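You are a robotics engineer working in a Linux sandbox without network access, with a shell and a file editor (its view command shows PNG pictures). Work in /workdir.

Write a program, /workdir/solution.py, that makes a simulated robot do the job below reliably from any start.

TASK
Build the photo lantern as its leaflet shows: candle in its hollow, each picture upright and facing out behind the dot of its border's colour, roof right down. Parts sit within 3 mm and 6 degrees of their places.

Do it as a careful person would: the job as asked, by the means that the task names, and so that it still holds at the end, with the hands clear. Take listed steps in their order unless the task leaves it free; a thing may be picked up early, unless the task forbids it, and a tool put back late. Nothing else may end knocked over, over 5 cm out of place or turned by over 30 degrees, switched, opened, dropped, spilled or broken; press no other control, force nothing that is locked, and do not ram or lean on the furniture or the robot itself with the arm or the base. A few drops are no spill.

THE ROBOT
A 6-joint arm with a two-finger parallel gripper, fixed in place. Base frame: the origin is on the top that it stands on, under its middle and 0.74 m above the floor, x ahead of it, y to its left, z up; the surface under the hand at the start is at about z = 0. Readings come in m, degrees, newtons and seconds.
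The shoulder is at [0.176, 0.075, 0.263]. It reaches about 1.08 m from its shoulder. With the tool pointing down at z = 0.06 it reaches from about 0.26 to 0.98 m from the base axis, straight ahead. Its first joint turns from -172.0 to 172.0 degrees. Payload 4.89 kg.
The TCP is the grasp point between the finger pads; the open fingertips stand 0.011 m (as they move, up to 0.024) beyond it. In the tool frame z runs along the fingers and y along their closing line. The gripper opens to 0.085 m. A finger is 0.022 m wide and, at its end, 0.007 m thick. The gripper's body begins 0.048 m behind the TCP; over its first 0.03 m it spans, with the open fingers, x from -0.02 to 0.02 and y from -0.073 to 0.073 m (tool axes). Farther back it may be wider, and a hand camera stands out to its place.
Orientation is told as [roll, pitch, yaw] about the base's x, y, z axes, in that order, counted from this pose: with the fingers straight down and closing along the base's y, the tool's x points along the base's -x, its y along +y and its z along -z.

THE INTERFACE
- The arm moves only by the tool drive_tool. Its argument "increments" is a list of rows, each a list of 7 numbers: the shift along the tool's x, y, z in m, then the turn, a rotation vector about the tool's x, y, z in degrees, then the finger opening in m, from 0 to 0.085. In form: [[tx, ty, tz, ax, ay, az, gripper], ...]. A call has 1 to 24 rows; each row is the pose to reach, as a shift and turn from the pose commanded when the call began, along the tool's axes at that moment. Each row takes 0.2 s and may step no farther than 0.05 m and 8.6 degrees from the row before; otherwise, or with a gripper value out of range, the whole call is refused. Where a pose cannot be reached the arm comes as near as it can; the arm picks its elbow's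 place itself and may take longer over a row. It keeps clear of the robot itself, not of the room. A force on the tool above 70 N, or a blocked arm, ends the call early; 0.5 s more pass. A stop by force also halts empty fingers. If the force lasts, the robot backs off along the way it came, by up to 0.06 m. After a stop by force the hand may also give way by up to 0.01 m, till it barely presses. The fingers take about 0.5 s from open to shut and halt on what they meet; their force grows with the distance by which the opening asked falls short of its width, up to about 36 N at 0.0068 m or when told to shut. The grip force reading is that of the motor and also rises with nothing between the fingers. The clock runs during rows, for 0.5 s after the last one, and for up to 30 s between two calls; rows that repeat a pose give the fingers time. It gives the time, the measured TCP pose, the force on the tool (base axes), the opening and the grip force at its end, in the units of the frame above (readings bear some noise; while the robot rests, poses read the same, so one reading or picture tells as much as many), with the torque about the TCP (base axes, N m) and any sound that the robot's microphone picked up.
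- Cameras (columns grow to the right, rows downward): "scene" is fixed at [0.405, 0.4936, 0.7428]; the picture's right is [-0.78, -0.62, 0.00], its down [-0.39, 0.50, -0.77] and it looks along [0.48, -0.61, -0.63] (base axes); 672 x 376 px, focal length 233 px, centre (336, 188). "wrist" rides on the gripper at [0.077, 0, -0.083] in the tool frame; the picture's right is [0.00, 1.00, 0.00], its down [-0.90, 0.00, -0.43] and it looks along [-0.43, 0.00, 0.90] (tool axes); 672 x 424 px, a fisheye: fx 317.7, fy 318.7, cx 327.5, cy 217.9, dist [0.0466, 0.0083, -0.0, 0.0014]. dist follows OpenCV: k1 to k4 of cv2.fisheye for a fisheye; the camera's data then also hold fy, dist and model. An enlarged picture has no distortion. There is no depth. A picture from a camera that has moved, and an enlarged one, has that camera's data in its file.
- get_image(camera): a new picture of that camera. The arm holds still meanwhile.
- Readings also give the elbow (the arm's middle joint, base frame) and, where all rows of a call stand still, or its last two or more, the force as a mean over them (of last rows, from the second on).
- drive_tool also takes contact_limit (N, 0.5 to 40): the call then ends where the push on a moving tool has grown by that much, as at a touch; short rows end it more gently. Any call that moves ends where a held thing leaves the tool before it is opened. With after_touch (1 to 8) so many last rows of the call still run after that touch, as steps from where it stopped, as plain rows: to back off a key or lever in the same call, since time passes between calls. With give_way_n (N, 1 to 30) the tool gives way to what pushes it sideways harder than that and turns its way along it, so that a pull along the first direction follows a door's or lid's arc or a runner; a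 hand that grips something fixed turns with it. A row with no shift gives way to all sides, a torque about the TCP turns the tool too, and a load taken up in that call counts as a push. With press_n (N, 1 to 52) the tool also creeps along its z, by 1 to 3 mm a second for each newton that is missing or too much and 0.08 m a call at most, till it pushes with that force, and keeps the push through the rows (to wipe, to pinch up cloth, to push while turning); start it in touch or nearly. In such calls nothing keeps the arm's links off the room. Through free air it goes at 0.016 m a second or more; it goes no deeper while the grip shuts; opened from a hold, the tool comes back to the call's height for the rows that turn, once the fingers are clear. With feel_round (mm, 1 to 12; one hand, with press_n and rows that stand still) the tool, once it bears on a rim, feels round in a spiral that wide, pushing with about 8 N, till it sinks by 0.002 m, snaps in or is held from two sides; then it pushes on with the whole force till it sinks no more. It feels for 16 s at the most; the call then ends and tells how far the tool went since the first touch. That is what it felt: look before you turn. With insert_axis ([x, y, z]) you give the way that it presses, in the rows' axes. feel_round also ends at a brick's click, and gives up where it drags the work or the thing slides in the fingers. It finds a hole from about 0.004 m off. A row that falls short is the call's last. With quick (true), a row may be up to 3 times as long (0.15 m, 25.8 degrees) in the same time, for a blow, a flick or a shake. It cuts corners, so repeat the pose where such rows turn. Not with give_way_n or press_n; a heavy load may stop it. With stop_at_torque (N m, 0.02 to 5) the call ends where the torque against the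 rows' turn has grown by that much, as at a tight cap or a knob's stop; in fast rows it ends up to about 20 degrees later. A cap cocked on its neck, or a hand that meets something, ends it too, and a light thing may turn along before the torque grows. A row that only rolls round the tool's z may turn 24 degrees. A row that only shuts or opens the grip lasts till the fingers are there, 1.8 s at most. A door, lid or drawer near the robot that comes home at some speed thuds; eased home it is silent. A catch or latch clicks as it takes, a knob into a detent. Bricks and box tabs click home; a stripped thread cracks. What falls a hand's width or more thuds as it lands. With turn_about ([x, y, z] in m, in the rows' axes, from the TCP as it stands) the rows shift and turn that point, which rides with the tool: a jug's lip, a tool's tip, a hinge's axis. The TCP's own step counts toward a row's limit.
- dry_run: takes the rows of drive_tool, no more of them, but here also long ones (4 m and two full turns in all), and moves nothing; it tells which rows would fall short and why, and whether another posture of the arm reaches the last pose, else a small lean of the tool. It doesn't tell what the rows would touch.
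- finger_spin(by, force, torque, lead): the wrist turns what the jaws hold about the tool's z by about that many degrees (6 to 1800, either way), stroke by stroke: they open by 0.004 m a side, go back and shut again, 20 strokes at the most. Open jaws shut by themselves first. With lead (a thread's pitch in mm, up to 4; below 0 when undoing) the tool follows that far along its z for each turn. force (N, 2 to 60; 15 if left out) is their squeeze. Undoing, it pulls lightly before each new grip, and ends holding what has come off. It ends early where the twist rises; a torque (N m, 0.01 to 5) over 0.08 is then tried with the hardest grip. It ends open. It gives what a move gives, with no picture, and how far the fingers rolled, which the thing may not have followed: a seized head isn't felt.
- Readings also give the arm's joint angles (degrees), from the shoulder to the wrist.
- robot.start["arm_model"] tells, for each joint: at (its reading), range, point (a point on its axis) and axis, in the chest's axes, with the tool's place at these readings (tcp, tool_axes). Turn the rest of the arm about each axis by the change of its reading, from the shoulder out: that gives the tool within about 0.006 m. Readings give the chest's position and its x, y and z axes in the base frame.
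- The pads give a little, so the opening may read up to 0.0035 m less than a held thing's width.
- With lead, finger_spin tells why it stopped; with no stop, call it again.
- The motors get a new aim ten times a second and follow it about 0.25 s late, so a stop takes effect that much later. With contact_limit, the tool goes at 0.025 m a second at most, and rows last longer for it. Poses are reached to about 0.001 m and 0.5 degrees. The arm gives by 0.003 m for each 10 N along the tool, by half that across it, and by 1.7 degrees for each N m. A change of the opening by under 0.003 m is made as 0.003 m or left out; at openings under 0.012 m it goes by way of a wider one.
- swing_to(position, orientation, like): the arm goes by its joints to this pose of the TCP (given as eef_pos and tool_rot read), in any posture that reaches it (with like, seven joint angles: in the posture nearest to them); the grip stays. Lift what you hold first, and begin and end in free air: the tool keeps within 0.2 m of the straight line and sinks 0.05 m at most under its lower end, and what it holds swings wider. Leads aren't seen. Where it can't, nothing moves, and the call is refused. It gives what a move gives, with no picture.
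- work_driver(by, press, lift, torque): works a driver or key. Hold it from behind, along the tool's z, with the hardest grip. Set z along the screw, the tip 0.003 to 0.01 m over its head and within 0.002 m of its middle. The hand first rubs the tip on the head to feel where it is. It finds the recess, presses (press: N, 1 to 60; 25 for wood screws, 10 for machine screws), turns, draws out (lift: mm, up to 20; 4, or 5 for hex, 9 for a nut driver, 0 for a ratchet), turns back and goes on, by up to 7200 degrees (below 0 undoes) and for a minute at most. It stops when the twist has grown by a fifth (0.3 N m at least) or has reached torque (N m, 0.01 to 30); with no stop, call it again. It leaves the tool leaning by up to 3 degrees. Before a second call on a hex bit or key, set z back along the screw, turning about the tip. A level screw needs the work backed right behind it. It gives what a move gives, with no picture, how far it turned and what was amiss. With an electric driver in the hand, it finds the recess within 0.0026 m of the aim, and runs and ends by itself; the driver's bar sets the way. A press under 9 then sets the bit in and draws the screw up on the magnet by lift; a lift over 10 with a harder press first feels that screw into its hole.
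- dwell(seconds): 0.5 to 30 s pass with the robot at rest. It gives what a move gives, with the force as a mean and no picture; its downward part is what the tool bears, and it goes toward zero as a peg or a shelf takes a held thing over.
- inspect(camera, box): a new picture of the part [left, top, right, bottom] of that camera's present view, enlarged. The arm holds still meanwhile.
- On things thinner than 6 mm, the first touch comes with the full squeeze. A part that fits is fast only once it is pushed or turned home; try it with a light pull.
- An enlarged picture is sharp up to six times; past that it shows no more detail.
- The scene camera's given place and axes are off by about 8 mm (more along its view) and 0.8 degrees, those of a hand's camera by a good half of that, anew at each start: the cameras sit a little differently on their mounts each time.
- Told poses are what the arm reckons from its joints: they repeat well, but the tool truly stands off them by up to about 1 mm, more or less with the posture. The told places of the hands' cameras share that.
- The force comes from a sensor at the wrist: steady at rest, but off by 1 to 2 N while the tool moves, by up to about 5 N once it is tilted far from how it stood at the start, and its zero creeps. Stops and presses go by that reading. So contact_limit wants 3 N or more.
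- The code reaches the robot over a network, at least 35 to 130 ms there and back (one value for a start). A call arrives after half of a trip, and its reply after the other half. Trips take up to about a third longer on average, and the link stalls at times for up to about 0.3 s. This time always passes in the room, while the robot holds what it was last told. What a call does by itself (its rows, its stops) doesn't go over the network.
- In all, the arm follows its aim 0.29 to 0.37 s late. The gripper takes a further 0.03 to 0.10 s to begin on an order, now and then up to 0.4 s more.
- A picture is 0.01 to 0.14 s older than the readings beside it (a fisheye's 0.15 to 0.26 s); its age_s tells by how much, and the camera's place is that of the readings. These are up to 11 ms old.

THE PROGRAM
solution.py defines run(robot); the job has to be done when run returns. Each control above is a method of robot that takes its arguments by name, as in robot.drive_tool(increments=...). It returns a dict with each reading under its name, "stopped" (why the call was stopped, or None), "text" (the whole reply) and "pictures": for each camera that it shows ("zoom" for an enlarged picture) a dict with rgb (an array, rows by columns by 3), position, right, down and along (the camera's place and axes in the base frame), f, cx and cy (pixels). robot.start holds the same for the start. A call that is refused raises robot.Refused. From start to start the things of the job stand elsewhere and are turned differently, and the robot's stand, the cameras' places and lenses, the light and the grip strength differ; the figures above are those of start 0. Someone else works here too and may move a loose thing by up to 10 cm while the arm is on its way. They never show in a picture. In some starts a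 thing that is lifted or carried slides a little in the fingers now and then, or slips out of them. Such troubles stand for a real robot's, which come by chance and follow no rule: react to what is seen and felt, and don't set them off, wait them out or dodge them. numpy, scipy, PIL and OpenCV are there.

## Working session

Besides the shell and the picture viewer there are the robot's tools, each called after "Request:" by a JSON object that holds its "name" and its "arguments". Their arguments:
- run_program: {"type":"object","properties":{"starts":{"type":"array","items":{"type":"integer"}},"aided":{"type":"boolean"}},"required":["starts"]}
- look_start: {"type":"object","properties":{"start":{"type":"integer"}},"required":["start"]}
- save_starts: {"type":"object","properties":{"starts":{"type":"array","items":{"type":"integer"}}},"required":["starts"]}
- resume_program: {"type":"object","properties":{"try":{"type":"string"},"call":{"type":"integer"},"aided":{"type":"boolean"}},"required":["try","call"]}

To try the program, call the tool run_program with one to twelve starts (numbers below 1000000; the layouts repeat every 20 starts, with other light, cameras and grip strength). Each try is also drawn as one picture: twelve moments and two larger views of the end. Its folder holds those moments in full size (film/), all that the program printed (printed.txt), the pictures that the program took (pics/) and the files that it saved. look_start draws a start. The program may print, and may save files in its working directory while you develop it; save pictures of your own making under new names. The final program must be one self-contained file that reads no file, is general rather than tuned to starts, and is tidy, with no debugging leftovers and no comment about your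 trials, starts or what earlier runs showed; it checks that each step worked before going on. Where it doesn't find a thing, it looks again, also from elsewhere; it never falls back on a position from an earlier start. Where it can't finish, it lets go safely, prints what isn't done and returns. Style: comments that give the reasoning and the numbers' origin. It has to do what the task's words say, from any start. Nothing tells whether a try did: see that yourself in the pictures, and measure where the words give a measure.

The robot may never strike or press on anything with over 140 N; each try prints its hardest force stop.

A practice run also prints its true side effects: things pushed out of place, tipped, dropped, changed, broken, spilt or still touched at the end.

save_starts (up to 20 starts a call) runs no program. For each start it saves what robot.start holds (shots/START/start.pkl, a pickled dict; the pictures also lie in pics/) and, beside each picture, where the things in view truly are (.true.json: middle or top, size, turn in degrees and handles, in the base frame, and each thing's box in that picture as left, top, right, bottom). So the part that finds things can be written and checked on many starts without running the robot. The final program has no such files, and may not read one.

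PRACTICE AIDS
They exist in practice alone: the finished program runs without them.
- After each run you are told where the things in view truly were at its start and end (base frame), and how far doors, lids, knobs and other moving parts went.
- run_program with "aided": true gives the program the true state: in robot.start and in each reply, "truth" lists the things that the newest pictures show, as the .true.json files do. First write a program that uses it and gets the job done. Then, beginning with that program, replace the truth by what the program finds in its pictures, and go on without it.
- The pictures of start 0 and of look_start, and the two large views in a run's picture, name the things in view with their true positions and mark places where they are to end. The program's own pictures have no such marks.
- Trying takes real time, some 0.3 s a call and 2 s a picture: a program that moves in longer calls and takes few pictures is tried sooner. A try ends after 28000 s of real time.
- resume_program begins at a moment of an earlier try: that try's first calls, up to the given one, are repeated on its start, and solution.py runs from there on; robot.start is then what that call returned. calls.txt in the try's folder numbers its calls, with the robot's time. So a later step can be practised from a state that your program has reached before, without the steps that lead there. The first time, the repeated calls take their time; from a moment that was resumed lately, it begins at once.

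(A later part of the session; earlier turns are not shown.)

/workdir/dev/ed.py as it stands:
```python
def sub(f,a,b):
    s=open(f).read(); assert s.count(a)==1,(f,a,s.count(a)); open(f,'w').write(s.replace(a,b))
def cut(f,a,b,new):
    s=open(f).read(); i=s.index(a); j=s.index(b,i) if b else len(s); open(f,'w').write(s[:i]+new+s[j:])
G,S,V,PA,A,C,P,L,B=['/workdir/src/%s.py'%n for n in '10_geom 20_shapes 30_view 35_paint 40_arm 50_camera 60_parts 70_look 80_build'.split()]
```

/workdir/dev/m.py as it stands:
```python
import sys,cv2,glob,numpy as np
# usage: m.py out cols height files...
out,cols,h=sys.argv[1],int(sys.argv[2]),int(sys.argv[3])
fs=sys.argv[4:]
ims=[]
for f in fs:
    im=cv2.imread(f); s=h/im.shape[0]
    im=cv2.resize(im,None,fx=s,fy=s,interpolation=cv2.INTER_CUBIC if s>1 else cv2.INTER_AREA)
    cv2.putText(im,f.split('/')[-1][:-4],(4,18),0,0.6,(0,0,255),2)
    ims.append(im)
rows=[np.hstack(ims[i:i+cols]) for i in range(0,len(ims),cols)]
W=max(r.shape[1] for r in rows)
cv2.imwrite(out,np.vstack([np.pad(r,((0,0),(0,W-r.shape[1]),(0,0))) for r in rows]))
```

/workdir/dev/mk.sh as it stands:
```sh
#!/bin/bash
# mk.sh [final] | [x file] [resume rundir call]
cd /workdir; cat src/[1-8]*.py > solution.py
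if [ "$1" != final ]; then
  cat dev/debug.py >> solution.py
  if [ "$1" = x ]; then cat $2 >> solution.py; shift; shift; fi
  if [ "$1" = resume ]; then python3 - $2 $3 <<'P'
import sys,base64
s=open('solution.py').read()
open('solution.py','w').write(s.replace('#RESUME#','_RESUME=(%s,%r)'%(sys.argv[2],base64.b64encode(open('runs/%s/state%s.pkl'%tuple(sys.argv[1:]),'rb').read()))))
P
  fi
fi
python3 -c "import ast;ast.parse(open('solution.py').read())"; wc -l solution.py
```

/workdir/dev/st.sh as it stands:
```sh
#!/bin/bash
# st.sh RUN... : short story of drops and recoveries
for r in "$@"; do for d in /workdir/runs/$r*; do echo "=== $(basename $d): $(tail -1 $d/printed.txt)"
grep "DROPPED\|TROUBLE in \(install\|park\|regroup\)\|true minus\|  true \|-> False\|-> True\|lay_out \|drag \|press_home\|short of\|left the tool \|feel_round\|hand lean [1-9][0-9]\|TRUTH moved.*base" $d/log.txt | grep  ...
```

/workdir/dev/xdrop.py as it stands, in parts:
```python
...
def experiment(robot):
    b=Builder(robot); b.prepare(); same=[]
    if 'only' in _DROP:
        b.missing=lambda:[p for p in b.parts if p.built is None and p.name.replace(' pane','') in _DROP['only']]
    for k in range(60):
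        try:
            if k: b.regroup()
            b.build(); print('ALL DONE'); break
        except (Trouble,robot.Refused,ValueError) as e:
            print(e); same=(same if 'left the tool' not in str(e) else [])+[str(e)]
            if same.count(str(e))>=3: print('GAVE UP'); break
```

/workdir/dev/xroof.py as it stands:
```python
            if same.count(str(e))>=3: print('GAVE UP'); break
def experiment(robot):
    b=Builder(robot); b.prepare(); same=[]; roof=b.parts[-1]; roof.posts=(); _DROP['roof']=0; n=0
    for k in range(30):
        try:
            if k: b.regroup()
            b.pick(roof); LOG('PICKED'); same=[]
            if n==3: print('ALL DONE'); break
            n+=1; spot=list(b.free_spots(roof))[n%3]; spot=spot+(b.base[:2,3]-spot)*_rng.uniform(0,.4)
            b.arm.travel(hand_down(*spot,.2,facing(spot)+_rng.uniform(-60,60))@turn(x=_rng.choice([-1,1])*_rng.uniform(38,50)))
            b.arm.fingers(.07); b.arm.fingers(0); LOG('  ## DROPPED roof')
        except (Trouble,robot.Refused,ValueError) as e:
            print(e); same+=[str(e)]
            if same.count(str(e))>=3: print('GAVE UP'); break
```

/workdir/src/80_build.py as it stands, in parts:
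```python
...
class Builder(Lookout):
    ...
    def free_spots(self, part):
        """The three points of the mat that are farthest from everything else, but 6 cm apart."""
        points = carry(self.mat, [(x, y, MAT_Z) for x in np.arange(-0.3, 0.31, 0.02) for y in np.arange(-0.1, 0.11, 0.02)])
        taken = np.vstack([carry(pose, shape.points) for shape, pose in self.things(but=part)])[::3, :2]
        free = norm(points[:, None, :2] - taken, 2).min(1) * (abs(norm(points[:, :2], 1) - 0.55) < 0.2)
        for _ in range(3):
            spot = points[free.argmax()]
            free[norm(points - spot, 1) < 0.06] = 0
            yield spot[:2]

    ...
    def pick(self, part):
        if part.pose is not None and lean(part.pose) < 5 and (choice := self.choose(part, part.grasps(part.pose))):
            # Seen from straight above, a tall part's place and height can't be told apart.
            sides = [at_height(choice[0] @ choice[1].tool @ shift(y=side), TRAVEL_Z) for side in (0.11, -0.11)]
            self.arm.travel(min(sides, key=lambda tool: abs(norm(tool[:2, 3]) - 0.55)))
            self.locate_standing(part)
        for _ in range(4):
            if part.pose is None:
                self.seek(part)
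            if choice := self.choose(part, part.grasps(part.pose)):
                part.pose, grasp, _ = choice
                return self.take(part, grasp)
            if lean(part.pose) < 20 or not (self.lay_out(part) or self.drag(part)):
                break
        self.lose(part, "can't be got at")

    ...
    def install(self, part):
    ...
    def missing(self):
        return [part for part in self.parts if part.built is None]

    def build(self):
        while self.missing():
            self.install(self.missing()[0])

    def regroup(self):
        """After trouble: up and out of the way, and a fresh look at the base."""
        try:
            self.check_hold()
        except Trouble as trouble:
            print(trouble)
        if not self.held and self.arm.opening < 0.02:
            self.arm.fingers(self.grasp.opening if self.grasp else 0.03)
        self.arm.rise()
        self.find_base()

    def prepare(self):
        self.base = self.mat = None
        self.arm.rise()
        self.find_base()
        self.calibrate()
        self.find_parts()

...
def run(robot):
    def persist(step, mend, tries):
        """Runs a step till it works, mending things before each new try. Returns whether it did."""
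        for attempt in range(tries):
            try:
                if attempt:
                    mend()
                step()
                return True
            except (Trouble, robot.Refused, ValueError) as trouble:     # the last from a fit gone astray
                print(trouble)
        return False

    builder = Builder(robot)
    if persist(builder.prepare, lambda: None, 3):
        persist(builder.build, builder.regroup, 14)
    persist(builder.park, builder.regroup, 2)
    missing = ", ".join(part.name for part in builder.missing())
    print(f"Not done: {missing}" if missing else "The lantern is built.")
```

```bash
cd /workdir && sed -i 1d dev/xroof.py; dev/st.sh 045 | cut -c1-110 | grep -v "isn't in the f"; grep -h " grip " runs/045*/log.txt | sed 's/.*load//' | tr '\n' ';'; f=$(ls runs/045_start139/v*.jpg | tail -5); python3 dev/m.py view/a.png 3 400 $f runs/045_start139/film/$(ls runs/045_start139/film | tail -1)
```

```text
=== 045_start134: ALL DONE
 91.8 ## DROPPED roof
 135.4 -> True ('centre', ([ 195.03, -594.27, 41.71]), 'lean 0.2'
 135.4 true minus belief [-1.03 0.27 1.29] yaw -29.0 tilt 0
 173.1 ## DROPPED roof
 215.2 -> True ('centre', ([ 222.33, -505.74, 61.19]), 'lean 15.3'
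 215.2 true minus belief [-0.33 -0.26 -0.19] yaw 118.0 tilt 15
 215.2 -> hand lean 15')
 245.7 ## DROPPED roof
 288.2 -> True ('centre', ([ 234.67, -462.72, 61.88]), 'lean 16.1'
 288.2 true minus belief [-0.67 -0.28 0.12] yaw 121.0 tilt 16
 288.2 -> hand lean 16')
=== 045_start136: ALL DONE
 89.2 ## DROPPED roof
 130.4 -> True ('centre', ([ 424.04, -227.22, 42.94]), 'lean 0.0'
 130.4 true minus belief [-0.04 0.22 0.06] yaw 125.0 tilt 0
 161.4 ## DROPPED roof
 202.6 -> True ('centre', ([ 471.41, -255.45, 55.49]), 'lean 14.2'
 202.6 true minus belief [ 0.59 0.45 -0.49] yaw 83.0 tilt 14
 202.6 -> hand lean 14')
 233.6 ## DROPPED roof
 275.6 -> True ('centre', ([ 671.43, -274.09, 43.27]), 'lean 0.2'
 275.6 true minus belief [ 0.57 0.09 -0.27] yaw 87.0 tilt 0
=== 045_start139: GAVE UP
 95.4 ## DROPPED roof
 136.3 -> True ('centre', ([ 461.25, -247.19, 33.04]), 'lean 136.2'
 136.3 true minus belief [ 0.75 -0.81 -0.04] yaw 58.0 tilt 135
 136.3 lay_out roof 
 136.3 drag roof 
 152.1 drive drag {'press_n': 5} left [ 0. -0.45 -22.5 0. 0. -0. ] F [0.0, 0.1, -0.3] w 0.0 []
 188.5 -> True ('centre', ([ 460.76, -246.45, 32.18]), 'lean 135.3'
 188.5 true minus belief [ 0.24 -0.55 0.82] yaw 57.0 tilt 135
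 188.5 lay_out roof 
 188.5 drag roof 
 203.4 drive drag {'press_n': 5} left [ 0.17 0.09 -22.9 0. 0. 0. ] F [0.6, 0.3, 0.7] w 0.0 []
 240.2 -> True ('centre', ([ 460.23, -246.05, 32.72]), 'lean 136.0'
 240.2 true minus belief [ 0.77 -0.95 0.28] yaw 57.0 tilt 135
 240.2 lay_out roof 
 240.2 drag roof 
 255.3 drive drag {'press_n': 5} left [ -0.57 0.39 -24.2 0. -0. 0.1 ] F [0.7, 0.5, 0.3] w 0.0 []
 291.9 -> True ('centre', ([ 460.46, -246.76, 32.31]), 'lean 135.3'
 291.9 true minus belief [ 0.54 -0.24 0.69] yaw 57.0 tilt 135
 291.9 lay_out roof 
 291.9 drag roof 
 306.7 drive drag {'press_n': 5} left [ 0.42 0.47 -24.8 -0.1 0. -0. ] F [0.7, 0.1, 0.7] w 0.0 []
 347.3 -> True ('centre', ([ 458.83, -247.27, 32.65]), 'lean 136.5'
 347.3 true minus belief [1.17 0.27 0.35] yaw 57.0 tilt 135
 347.3 lay_out roof 
 347.3 drag roof 
 362.2 drive drag {'press_n': 5} left [ 0.08 0.05 -26.3 -0. -0. 0.1 ] F [0.0, -0.4, 0.5] w 0.0 []
 398.6 -> True ('centre', ([ 460.21, -247.22, 32.41]), 'lean 135.3'
 398.6 true minus belief [-0.21 0.22 0.59] yaw 57.0 tilt 135
 398.6 lay_out roof 
 398.6 drag roof 
 413.5 drive drag {'press_n': 5} left [ -0.04 0.32 -26.3 0. -0. 0. ] F [0.4, 0.1, -0.1] w 0.0 []
 450.3 -> True ('centre', ([ 459.91, -246.64, 33.52]), 'lean 135.9'
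 450.3 true minus belief [ 0.09 -0.36 -0.52] yaw 56.0 tilt 135
 450.3 lay_out roof 
 450.3 drag roof 
 465.4 drive drag {'press_n': 5} left [ -0.61 -0.32 -27.6 -0.1 0. 0. ] F [0.3, 0.3, 0.0] w 0.0 []
 502.1 -> True ('centre', ([ 459.83, -247.76, 32. ]), 'lean 135.3'
 502.1 true minus belief [0.17 0.76 1. ] yaw 56.0 tilt 135
 502.1 lay_out roof 
 502.1 drag roof 
 517.2 drive drag {'press_n': 5} left [ 0.01 -0.4 -26.6 -0.1 0. -0. ] F [1.0, 0.2, 0.0] w 0.0 []
 557.9 -> True ('centre', ([ 459.43, -246.94, 32.18]), 'lean 135.9'
 557.9 true minus belief [ 0.57 -0.06 0.82] yaw 56.0 tilt 135
 557.9 lay_out roof 
 557.9 drag roof 
 572.8 drive drag {'press_n': 5} left [ 0.32 0.17 -28. -0. 0. 0.1 ] F [0.5, 0.4, 0.4] w 0.0 []
 609.4 -> True ('centre', ([ 460.79, -248.69, 32.14]), 'lean 135.3'
 609.4 true minus belief [ 0.21 -0.31 0.86] yaw 56.0 tilt 135
 609.4 lay_out roof 
 609.4 drag roof 
 624.5 drive drag {'press_n': 5} left [ -1.02 -0.16 -25.7 -0.1 -0. -0. ] F [0.2, 0.2, 0.2] w 0.0 []
 661.7 -> True ('centre', ([ 458.19, -247.61, 34.62]), 'lean 136.5'
 661.7 true minus belief [ 1.81 0.61 -1.62] yaw 56.0 tilt 135
 661.7 lay_out roof 
 661.7 drag roof 
 676.7 drive drag {'press_n': 5} left [ 0.37 0.58 -27.7 -0. 0. -0. ] F [0.3, 0.2, 0.1] w 0.0 []
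 713.7 -> True ('centre', ([ 458.58, -246.82, 34.46]), 'lean 135.7'
 713.7 true minus belief [ 1.42 -1.18 -1.46] yaw 56.0 tilt 135
 713.7 lay_out roof 
 713.7 drag roof 
 728.6 drive drag {'press_n': 5} left [ 0.18 -0.49 -26.4 -0.1 0. -0. ] F [0.5, 0.6, 0.3] w 0.0 []
=== 045_start142: ALL DONE
 89.5 ## DROPPED roof
 131.1 -> True ('centre', ([ 173.06, -579.07, 40.87]), 'lean 0.1'
 131.1 true minus belief [-0.06 0.07 2.13] yaw -46.0 tilt 0
 160.6 ## DROPPED roof
 201.4 -> True ('centre', ([ 161.03, -377.84, 41.94]), 'lean 0.0'
 201.4 true minus belief [-0.03 -0.16 1.06] yaw 1.0 tilt 0
 235.2 ## DROPPED roof
 277.4 -> True ('centre', ([ 257.35, -411.69, 57.55]), 'lean 19.2'
 277.4 true minus belief [ 0.65 -0.31 0.45] yaw -34.0 tilt 19
 0.7; 0.9; 0.6; 0.8; 1.1; 0.8; 0.4; 0.8; 0.7; 1.1; 1.3; 0.6; 1.2;
```

View /workdir/view/a.png

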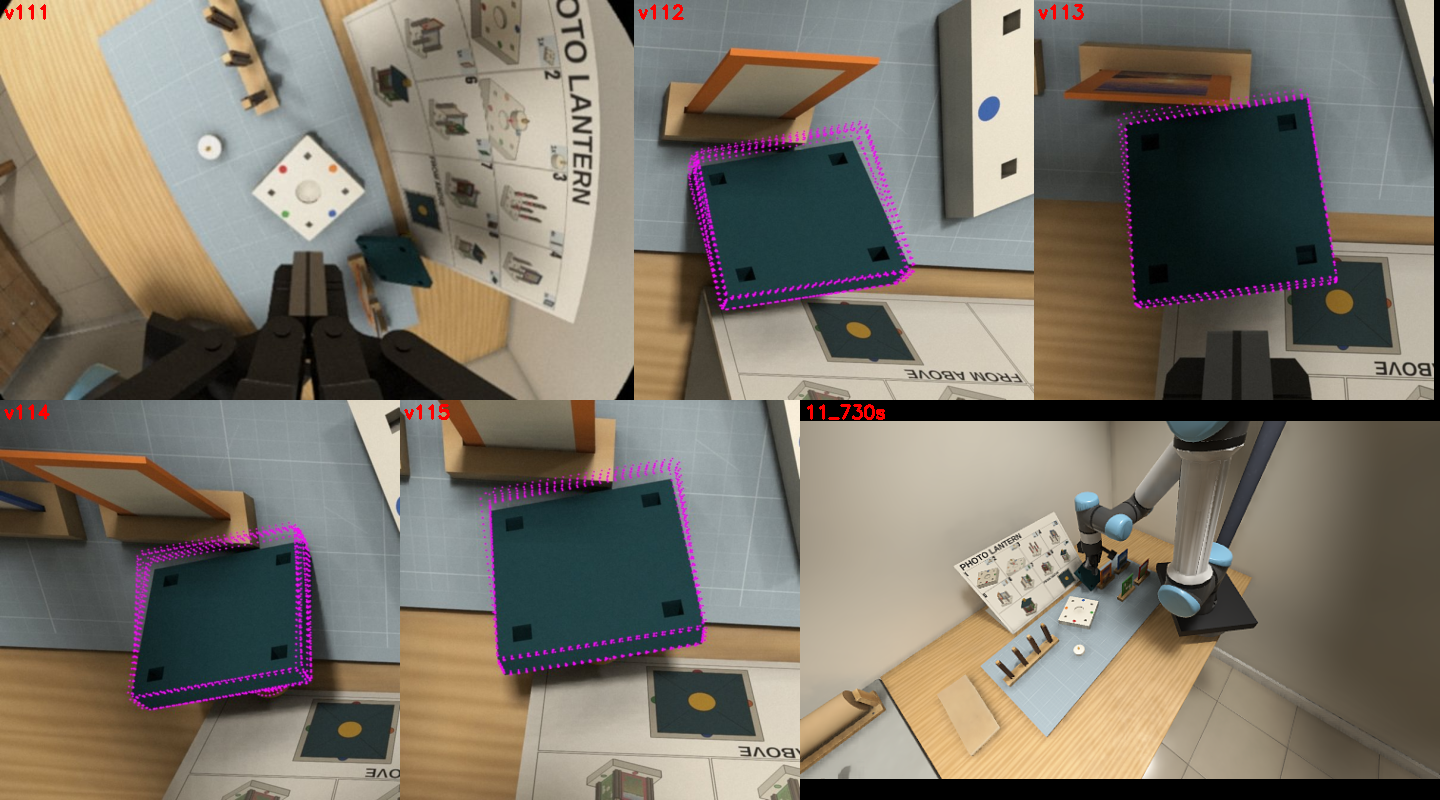

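```bash
cd /workdir && cat > /tmp/p.py <<'E'
exec(open('/workdir/dev/ed.py').read())
sub(B,'''        for _ in range(4):
            if part.pose is None:''','''        for _ in range(3):
            if part.pose is None:''')
cut(B,'    def build(self):','    def regroup','''    def install_next(self):
        if self.missing():
            self.install(self.missing()[0])

''')
sub(B,'''        persist(builder.build, builder.regroup, 14)
''','''        for _ in range(2 * len(builder.parts)):     # a post that is knocked out has to go in again
            if not persist(builder.install_next, builder.regroup, 8):
                break
''')
sub('/workdir/dev/xdrop.py',"b.build(); print('ALL DONE')","[b.install_next() for _ in range(12)]; print('ALL DONE')")
sub('/workdir/dev/xdrop.py',"b=Builder(robot); b.prepare()","b=Builder(robot); Builder.prepare(b)")
E
python3 /tmp/p.py; dev/mk.sh resume 042_start108 506
```

```text
1918 solution.py
```

Request:
{"name": "resume_program", "arguments": {"try": "042_start108", "call": 506, "aided": true}}

```text
start 108: the program ran to its end; ended at 1281 s after 700 calls; force stops 0; side effects: none; picture: runs/046_start108/film.png
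truly, at the start (base frame, m): plaster lantern base middle [0.452, -0.359, 0.022], turned 40.0 degrees; battery candle middle [0.579, -0.274, 0.027], turned -180.0 degrees; grooved post middle [0.78, -0.379, 0.073], turned -180.0 degrees; grooved post middle [0.726, -0.379, 0.073], turned 180.0 degrees; grooved post middle [0.672, -0.379, 0.073], turned -180.0 degrees; grooved post middle [0.618, -0.379, 0.073], turned -180.0 degrees; lake pane middle [0.139, -0.417, 0.058], turned -180.0 degrees; sunset pane middle [0.259, -0.417, 0.058], turned -180.0 degrees; daisy pane middle [0.259, -0.302, 0.058], turned -180.0 degrees; poppy pane middle [0.139, -0.302, 0.058], turned -180.0 degrees; lantern roof middle [0.699, -0.254, 0.043], turned -180.0 degrees
truly, at the end (base frame, m): plaster lantern base middle [0.457, -0.366, 0.022], turned 38.0 degrees; battery candle middle [0.457, -0.366, 0.047], turned 143.0 degrees; grooved post middle [0.513, -0.373, 0.085], turned 128.0 degrees; grooved post middle [0.45, -0.422, 0.085], turned 38.0 degrees; grooved post middle [0.471, -0.288, 0.088], turned 37.0 degrees; grooved post middle [0.401, -0.359, 0.085], turned -142.0 degrees; lake pane middle [0.432, -0.335, 0.084], turned -143.0 degrees; sunset pane middle [0.259, -0.417, 0.058], turned 180.0 degrees; daisy pane middle [0.259, -0.302, 0.058], turned 180.0 degrees; poppy pane middle [0.139, -0.302, 0.058], turned 180.0 degrees; lantern roof middle [0.699, -0.254, 0.043], turned 180.0 degrees; photo lantern project board middle [0.444, -0.334, 0.013], turned 180.0 degrees; photo lantern leaflet middle [0.441, -0.616, 0.133], turned 180.0 degrees
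the blue pane isn't in the fingers
the blue pane is nowhere to be seen
the blue pane is nowhere to be seen
the blue pane is nowhere to be seen
the blue pane is nowhere to be seen
the blue pane isn't in its place
the blue pane isn't in its place
the blue pane isn't in its place
the blue pane is nowhere to be seen
Not done: blue pane, orange pane, green pane, red pane, roof
```

```bash
cd /workdir && grep -v "fit_all\|locate_base\|confirms\|find_base\|TRUTH held" runs/046_start108/log.txt | sed 's/array//g; s/  */ /g' | cut -c1-150 | head -90
```

```text
 0.0 regroup (call 507)
 561.1 install blue pane (call 513)
 561.1 check blue pane 
 563.0 fit 002 measure PANE [-0.04 -0.51 0.27 0.15 -0.28 -0.22] share 0.18 n 72
 563.0 match 002 measure PANE [ 0.86 0.05 101.9 0.11 0.06 -0.61] share 0.38 n 53
 566.9 fit 003 measure PANE [ 0.06 0.48 0.06 -0.14 -0.05 0.42] share 0.43 n 61
 566.9 match 003 measure PANE [-0.03 0.59 2.03 0.01 -0.04 -1. ] share 0.62 n 64
 566.9 fit 003 locate_posts POST [ 0.11 -0.06 0.04 0.21 0.46 3.32] share 0.58 n 112
 566.9 fit 003 locate_posts POST [-0.03 0.01 -0. -0.06 -0.31 -0.01] share 0.21 n 141
 568.7 fit 004 measure POST [-0.23 -0.15 -0.07 0.09 0.2 -0.18] share 0.30 n 142
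 568.7 match 004 measure POST [-0.21 -0.41 -0.14 0.18 -0.09 0.29] share 0.26 n 131
 577.8 fit 005 measure POST [-0.51 -0.12 -0.01 0.03 0.49 0.35] share 0.24 n 167
 577.8 match 005 measure POST [-0.32 -0.84 -0.2 -0.51 0.04 0.38] share 0.19 n 165
 584.5 fit 006 measure POST [-0.45 -0.22 0.04 -0.01 0.39 0.03] share 0.30 n 166
 584.5 match 006 measure POST [-0.15 0.01 -0.05 -0.08 0.51 -0.17] share 0.28 n 163
 584.5 pick blue pane 
 584.5 seek blue pane 
 599.8 examine blue pane 
 617.3 -> False None
 617.3 true [([0.425, -0.329, 0.089], 5)]
 617.3 !! TROUBLE in seek the blue pane is nowhere to be seen at [ 479.6 -401.8 299.8]
 617.3 !! TROUBLE in pick the blue pane is nowhere to be seen at [ 479.6 -401.8 299.8]
 617.3 !! TROUBLE in install the blue pane is nowhere to be seen at [ 479.6 -401.8 299.8]
 617.3 regroup (call 563)
 621.8 install blue pane (call 567)
 621.8 check blue pane 
 623.5 fit 016 measure PANE [-0.02 -0.5 0.26 0.27 -0.27 -0.54] share 0.21 n 73
 623.5 match 016 measure PANE [ 0.84 -0.04 99.98 0.33 0.15 0.68] share 0.38 n 53
 627.2 fit 017 measure PANE [ 0.06 0.81 0.1 -0.22 -0.05 0.52] share 0.45 n 64
 627.2 match 017 measure PANE [-0.12 0.42 5.98 -0. -0.01 -0.76] share 0.55 n 64
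 634.0 fit 018 measure PANE [-0.03 0.39 0.07 0.19 -0.14 -0.72] share 0.36 n 67
 634.0 match 018 measure PANE [-0.06 0.04 8.03 0.25 -0.13 -0.73] share 0.66 n 68
 634.0 fit 018 locate_posts POST [-0.1 -0.06 0. 0.05 -0.09 1.01] share 0.22 n 152
 634.0 fit 018 locate_posts POST [-0.08 -0.12 0.01 -0.03 0.28 -2.08] share 0.42 n 109
 635.8 fit 019 measure POST [ 0.26 -0.04 0.04 0.06 -0.06 -0.46] share 0.22 n 169
 635.8 match 019 measure POST [ 0.1 -0.3 -0.02 0.21 0.28 -0.36] share 0.22 n 163
 639.5 fit 020 measure POST [ 0.54 -0.03 0.03 0.02 -0.27 -0.12] share 0.26 n 133
 639.5 match 020 measure POST [0.06 0.53 3.96 0.07 0.26 0.36] share 0.29 n 148
 646.4 fit 021 measure POST [ 0.56 0.02 0.02 0.11 -0.33 -0.1 ] share 0.23 n 166
 646.4 match 021 measure POST [-0.06 -0.51 -0.15 -0.29 0.07 0.06] share 0.22 n 166
 648.2 fit 022 measure POST [-0.46 -0.09 0. 0.05 0.33 0.46] share 0.21 n 167
 648.2 match 022 measure POST [-0.06 0.14 2.05 -0.06 0.18 0.22] share 0.18 n 165
 651.9 fit 023 measure POST [-0.69 -0.32 0.17 -0.03 0.12 -0.43] share 0.43 n 165
 651.9 match 023 measure POST [ 0.65 0.63 1.98 0.92 -0.76 0.84] share 0.50 n 165
 658.7 fit 024 measure POST [-0.29 -0.14 -0.04 0.01 0.08 0.42] share 0.27 n 143
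 658.7 match 024 measure POST [-0.53 -0.36 -0.15 0.11 0.11 0.3 ] share 0.27 n 143
 658.7 pick blue pane 
 658.7 seek blue pane 
 671.8 examine blue pane 
 689.6 -> False None
 689.6 true [([0.425, -0.329, 0.089], 5)]
 689.6 examine blue pane 
 700.8 -> False None
 700.8 true [([0.425, -0.329, 0.089], 5)]
 700.8 !! TROUBLE in seek the blue pane is nowhere to be seen at [ 460.8 -341.2 300.1]
 700.8 !! TROUBLE in pick the blue pane is nowhere to be seen at [ 460.8 -341.2 300.1]
 700.8 !! TROUBLE in install the blue pane is nowhere to be seen at [ 460.8 -341.2 300.1]
 700.8 regroup (call 646)
 705.0 install blue pane (call 650)
 705.0 check blue pane 
 706.6 fit 038 measure PANE [ 0.03 -0.33 0.16 0.18 -0.21 -0.47] share 0.16 n 73
 706.6 match 038 measure PANE [ 0.89 -0.29 100.07 0.13 0.13 -0.32] share 0.34 n 53
 710.5 fit 039 measure PANE [ 0.02 0.63 0.06 -0.22 -0.06 0.51] share 0.42 n 64
 710.5 match 039 measure PANE [-0.05 0.8 2.04 0.06 -0.02 -0.76] share 0.59 n 63
 710.5 fit 039 locate_posts POST [ 0.01 0.13 -0. 0.6 -0.1 0.47] share 0.66 n 119
 710.5 fit 039 locate_posts POST [ 0.01 -0.02 0. 0.06 -0.29 -0.53] share 0.26 n 135
 712.3 fit 040 measure POST [-0.06 -0.19 -0.04 0.05 0.09 0.07] share 0.23 n 137
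 712.3 match 040 measure POST [-0.31 -0.42 -0.09 0.19 0.01 0.12] share 0.25 n 130
 721.2 fit 041 measure POST [-0.48 -0.09 -0.02 0.07 0.27 0.47] share 0.24 n 167
 721.2 match 041 measure POST [-0.18 -0.33 -0.09 -0.15 0.09 0.38] share 0.16 n 165
 727.8 fit 042 measure POST [-0.47 -0.21 0.06 -0.01 0.42 0.11] share 0.31 n 168
 727.8 match 042 measure POST [ 0.01 0.2 1.99 0.31 -0.18 0.15] share 0.27 n 171
 727.8 pick blue pane 
 727.8 seek blue pane 
 743.2 examine blue pane 
 760.8 -> False None
 760.8 true [([0.425, -0.329, 0.089], 5)]
 760.8 examine blue pane 
 771.6 -> False None
 771.6 true [([0.425, -0.329, 0.089], 5)]
 771.6 examine blue pane 
 782.8 -> False None
 782.8 true [([0.425, -0.329, 0.089], 5)]
 782.8 !! TROUBLE in seek the blue pane is nowhere to be seen at [ 464.8 -341.9 299.1]
 782.8 !! TROUBLE in pick the blue pane is nowhere to be seen at [ 464.8 -341.9 299.1]
 782.8 !! TROUBLE in install the blue pane is nowhere to be seen at [ 464.8 -341.9 299.1]
 782.8 regroup (call 732)
 786.9 install blue pane (call 736)
 786.9 check blue pane 
 788.5 fit 060 measure PANE [ 0.04 -0.27 0.11 0.23 -0.04 -0.27] share 0.24 n 74
```

```bash
cd /workdir && wc -l src/*.py && cat src/10_geom.py src/20_shapes.py
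```

```text
   93 src/10_geom.py
  191 src/20_shapes.py
  160 src/30_view.py
  219 src/35_paint.py
  138 src/40_arm.py
   53 src/50_camera.py
  184 src/60_parts.py
  387 src/70_look.py
  363 src/80_build.py
 1788 total
import functools
import itertools
from collections import namedtuple

import cv2
import numpy as np
from scipy.optimize import least_squares
from scipy.spatial.transform import Rotation

MM = 0.001


class Trouble(Exception):
    """A step went wrong in a way that another attempt may mend."""


# ---------------------------------------------------------------------------------------------
# Poses are 4 x 4 matrices in metres; turns are rotation vectors in degrees.
# ---------------------------------------------------------------------------------------------

def shift(x=0.0, y=0.0, z=0.0):
    T = np.eye(4)
    T[:3, 3] = x, y, z
    return T


def turn(x=0.0, y=0.0, z=0.0):
    T = np.eye(4)
    T[:3, :3] = Rotation.from_rotvec([x, y, z], degrees=True).as_matrix()
    return T


def from_steps(steps):
    """Pose (or stack of poses) from six numbers each: a shift in mm and a turn in degrees."""
    steps = np.asarray(steps, float)
    T = np.zeros(steps.shape[:-1] + (4, 4))
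    T[..., :3, :3] = Rotation.from_rotvec(steps[..., 3:], degrees=True).as_matrix()
    T[..., :3, 3] = steps[..., :3] * MM
    T[..., 3, 3] = 1
    return T


def to_steps(T):
    return np.r_[T[:3, 3] / MM, Rotation.from_matrix(T[:3, :3]).as_rotvec(degrees=True)]


def between(A, B):
    """Pose B in the axes of pose A."""
    return np.linalg.inv(A) @ B


def carry(T, points):
    return np.asarray(points, float) @ T[:3, :3].T + T[:3, 3]


def carry_all(poses, points):
    """The points at each of a stack of poses."""
    return points @ poses[:, :3, :3].transpose(0, 2, 1) + poses[:, None, :3, 3]


def heading(T):
    """Direction of a pose's x axis, seen from above, in degrees."""
    return np.degrees(np.arctan2(T[1, 0], T[0, 0]))


def lean(T):
    """Angle between a pose's z axis and the vertical, in degrees."""
    return np.degrees(np.arccos(np.clip(T[2, 2], -1, 1)))


def upright(T):
    return shift(*T[:3, 3]) @ turn(z=heading(T))


def at_height(T, z):
    return shift(z=z - T[2, 3]) @ T


def wrap(angle, period=360.0):
    return (angle + period / 2) % period - period / 2


def norm(v, axis=None):
    return np.linalg.norm(v, axis=axis)


DOWN = turn(y=180)      # the tool's axes when its told orientation is [0, 0, 0]


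def hand_down(x, y, z, yaw):
    return shift(x, y, z) @ turn(z=yaw) @ DOWN


# ---------------------------------------------------------------------------------------------
# The kit, as measured in enlarged pictures (mm in the shapes, m in the constants).
# ---------------------------------------------------------------------------------------------

class Shape:
    """A part as the cameras see it: points on its edges, and convex solids that hide things."""

    def __init__(self):
        self.points, self.tangents = np.zeros((0, 3)), np.zeros((0, 3))
        self.normals, self.offsets = np.zeros((0, 3)), np.zeros(0)      # the solids' faces
        self.firsts = []        # where each solid's faces begin

    def add(self, points, tangents):
        self.points = np.vstack([self.points, points * MM])
        self.tangents = np.vstack([self.tangents, tangents])

    def solid(self, normals, offsets):
        self.firsts.append(len(self.offsets))
        self.normals, self.offsets = np.vstack([self.normals, normals]), np.r_[self.offsets, offsets * MM]

    def line(self, a, b, count):
        a, b = np.array(a, float), np.array(b, float)
        along = (np.arange(count)[:, None] + 0.75) / (count + 0.5)      # keeps off the corners
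        self.add(a + (b - a) * along, np.tile((b - a) / norm(b - a), (count, 1)))

    def square(self, x, y, z, half, count):
        corners = [(x + i * half, y + j * half, z) for i, j in CORNERS]
        for a, b in zip(corners, corners[1:] + corners[:1]):
            self.line(a, b, count)

    def circle(self, x, y, z, radius, count):
        a = np.arange(count) * 2 * np.pi / count
        c, s, zero = np.cos(a), np.sin(a), np.zeros(count)
        self.add(np.c_[x + radius * c, y + radius * s, z + zero], np.c_[-s, c, zero])

    def box(self, low, high, counts=(0, 0, 0)):
        """A solid box, with so many points on each of its edges along x, y and z."""
        low, high = np.minimum(low, high).astype(float), np.maximum(low, high).astype(float)
        self.solid(np.vstack([np.eye(3), -np.eye(3)]), np.r_[high, -low])
        for axis, count in enumerate(counts):
            for a in itertools.product(*zip(low, high)):
                if count and a[axis] == low[axis]:
                    self.line(a, np.where(np.arange(3) == axis, high, a), count)

    def cylinder(self, radius, bottom, top):
        a = np.arange(16) * np.pi / 8
        normals = np.vstack([np.c_[np.cos(a), np.sin(a), 0 * a], [[0, 0, 1], [0, 0, -1]]])
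        self.solid(normals, np.r_[np.full(16, radius * 0.98), top, -bottom])

    def hides(self, pose, eye, points, margin):
        """Which points lie behind this shape, grown by the margin, as seen from the eye."""
        local = np.linalg.inv(pose)
        eye = carry(local, eye)
        speed = self.normals @ (carry(local, points) - eye).T + 1e-12
        reach = (self.offsets + margin - self.normals @ eye)[:, None] / speed
        enter = np.maximum.reduceat(np.where(speed < 0, reach, 0), self.firsts)
        leave = np.minimum.reduceat(np.where(speed > 0, reach, 1), self.firsts)
        return (enter < np.minimum(leave, 1)).any(0)

    def distance(self, pose, points):
        """How far the nearest of the points is from this shape, at the least."""
        beyond = self.normals @ carry(np.linalg.inv(pose), points).T - self.offsets[:, None]
        return np.maximum.reduceat(beyond, self.firsts).min(initial=np.inf)


CORNERS = [(1, 1), (-1, 1), (-1, -1), (1, -1)]
MAT_Z = 0.009           # top of the work mat
BASE_TOP = 0.035
RACK_TOP = 0.023
PITCH = 0.040           # the posts' holes, from the base's middle along both axes
HOLLOW_DEPTH = 0.006
POST_BODY, TENON = 0.100, 0.011
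PANE_HEIGHT = 0.098


def base_shape():
    """Origin in the middle of the top face."""
    s = Shape()
    s.box((-62, -62, -26), (62, 62, -1.5))      # a little low, so as not to hide what stands on it
    s.square(0, 0, 0, 62, 24)
    s.circle(0, 0, 0, 19.5, 24)
    for i, j in CORNERS:
        s.square(40 * i, 40 * j, 0, 4.76, 4)
        s.circle(26.25 * (i + j), 26.25 * (j - i), 0, 6.45, 12)
    return s


def post_shape():
    """Origin in the lower shoulder: four bars with 3.5 mm grooves between, 9 mm tenons."""
    s = Shape()
    for i, j in CORNERS:
        s.box((1.75 * i, 1.75 * j, 0), (7 * i, 7 * j, 100), (3, 3, 0))
        for x, y in (7, 7), (7, 1.75), (1.75, 7):
            s.line((x * i, y * j, 0), (x * i, y * j, 100), 16)
    s.box((-3.5, -3.5, 0), (3.5, 3.5, 100))
    for bottom, top in (-11, 0), (100, 111):
        s.box((-4.2, -4.2, bottom), (4.2, 4.2, top))
    for z in -10.4, 110.4:          # the tenons' edges are rounded by about 1 mm
        s.square(0, 0, z, 4.4, 3)
    return s


def pane_shape():
    """Origin in the middle of the lower edge; the picture faces +y."""
    s = Shape()
    s.box((-36, -1.5, 0), (36, 1.5, 98), (12, 6, 14))
    for y, side in itertools.product((-1.5, 1.5), (-1, 1)):     # the border's inner edge, on both faces
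        s.line((25.3 * side, y, 8.5), (25.3 * side, y, 89.5), 12)
        s.line((-25.3, y, 49 + 40.5 * side), (25.3, y, 49 + 40.5 * side), 8)
    return s


def candle_shape():
    s = Shape()
    s.cylinder(19, 0, 15.5)     # 16 mm high, less half of its bevel
    s.cylinder(4, 16, 35)
    s.circle(0, 0, 0, 19, 40)
    s.circle(0, 0, 15.5, 18.9, 40)
    return s


def roof_shape():
    """Origin in the middle of the underside: a slab, a low pyramid and a knob with a lip."""
    s = Shape()
    s.box((-54, -54, 0), (54, 54, 13.5), (24, 24, 4))
    s.cylinder(14, 13.5, 60)
    s.cylinder(16, 60, 64)
    s.circle(0, 0, 36, 14, 32)
    s.circle(0, 0, 64, 16, 32)
    return s


def block(half_x, half_y, bottom, top, counts=(8, 4, 0)):
    s = Shape()
    s.box((-half_x, -half_y, bottom), (half_x, half_y, top), counts)
    return s


def fingertip(opening):
    """How far the fingertips stand beyond the TCP: 11 mm when open, 24 mm when shut."""
    return 0.024 - 0.013 * (opening / 0.085) ** 2.3


@functools.lru_cache
def hand_shape(opening, camera=False):
    """The gripper in the tool's axes: pads, links and body; if asked, with the camera on its stalk."""
    s = Shape()
    gap, tip = opening / 2 / MM, fingertip(opening) / MM
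    boxes = [((-20, -45, -92), (20, 45, -48)), ((-38, -45, -200), (38, 45, -92)), ((-57, -22, -120), (-38, 22, -78))]
    boxes += [((60, -20, -110), (100, 20, -76)), ((38, -20, -125), (75, 20, -95))] * camera
    for side in 1, -1:
        boxes += [((-11, side * gap, tip - 40), (11, side * (gap + 8), tip)),
                  ((-14, side * (gap + 5), tip - 45), (14, side * (gap + 20), tip - 18)),
                  ((-20, side * (gap + 5), tip - 65), (20, side * min(75, gap + 42), tip - 42)),
                  ((-20, side * (gap + 5), -90), (20, side * 75, tip - 65))]
    for low, high in boxes:
        s.box(low, high, (2, 2, 3))
        s.add(np.array(list(itertools.product(*zip(low, high)))), np.zeros((8, 3)))
    return s


def wrist_points(tool):
    """Points along the three wrist housings, from the arm's model: the first joint's axis is at
    x = 0.06, and the last two axes cross 0.242 m behind the TCP, 0.134 m left of the forearm."""
    last = carry(tool, [0, 0, -0.242])
    out = last[:2] - [0.06, 0]
    angle = np.arctan2(out[1], out[0]) - np.arcsin(min(1, 0.134 / norm(out)))
    left = np.array([-np.sin(angle), np.cos(angle), 0])
    back = np.cross(left, tool[:3, 2])
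    middle = last + 0.1 * back / max(norm(back), 0.1)
    return np.vstack([np.linspace(last, middle, 3), np.linspace(middle, middle - 0.127 * left, 3)])


WRIST_RADIUS = 0.06
BASE, POST, PANE, CANDLE, ROOF = base_shape(), post_shape(), pane_shape(), candle_shape(), roof_shape()
RACK = block(27, 14, -14, -0.5)     # the stretch of the rack that is round one post
STAND = block(47.5, 14, 0, 16)
PLATE = block(151, 216, 67, 102, (0, 0, 0))     # the arm's foot, in the base frame; it overhangs the mat
MAT_HALF = np.array([0.38, 0.17])
# (shape, pose) in the mat's axes, with y toward the leaflet: the mat, the table, the leaflet that
# leans back by 27 degrees from just beyond the mat, the wall behind it, and whatever may rise
# beyond the table's two ends.
WALL = block(2000, 500, 0, 2000, (0, 0, 0))
LEAFLET, LEAFLET_POSE = block(340, 150, 0, 300, (0, 0, 0)), shift(y=0.185) @ turn(x=-27) @ shift(y=0.15)
SURROUNDINGS = [(block(380, 170, 0, 9, (0, 0, 0)), shift()),
                (block(2000, 2000, -500, 0, (0, 0, 0)), shift()),
                (LEAFLET, LEAFLET_POSE),
                (WALL, shift(y=0.39 + 0.5)),
                (WALL, turn(z=90) @ shift(y=0.6 + 0.5)),
                (WALL, turn(z=-90) @ shift(y=0.6 + 0.5))]
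VIEWING_AREA = np.array([[-0.42, -0.4], [0.42, 0.24]])      # where the hand can spin clear of the walls
```

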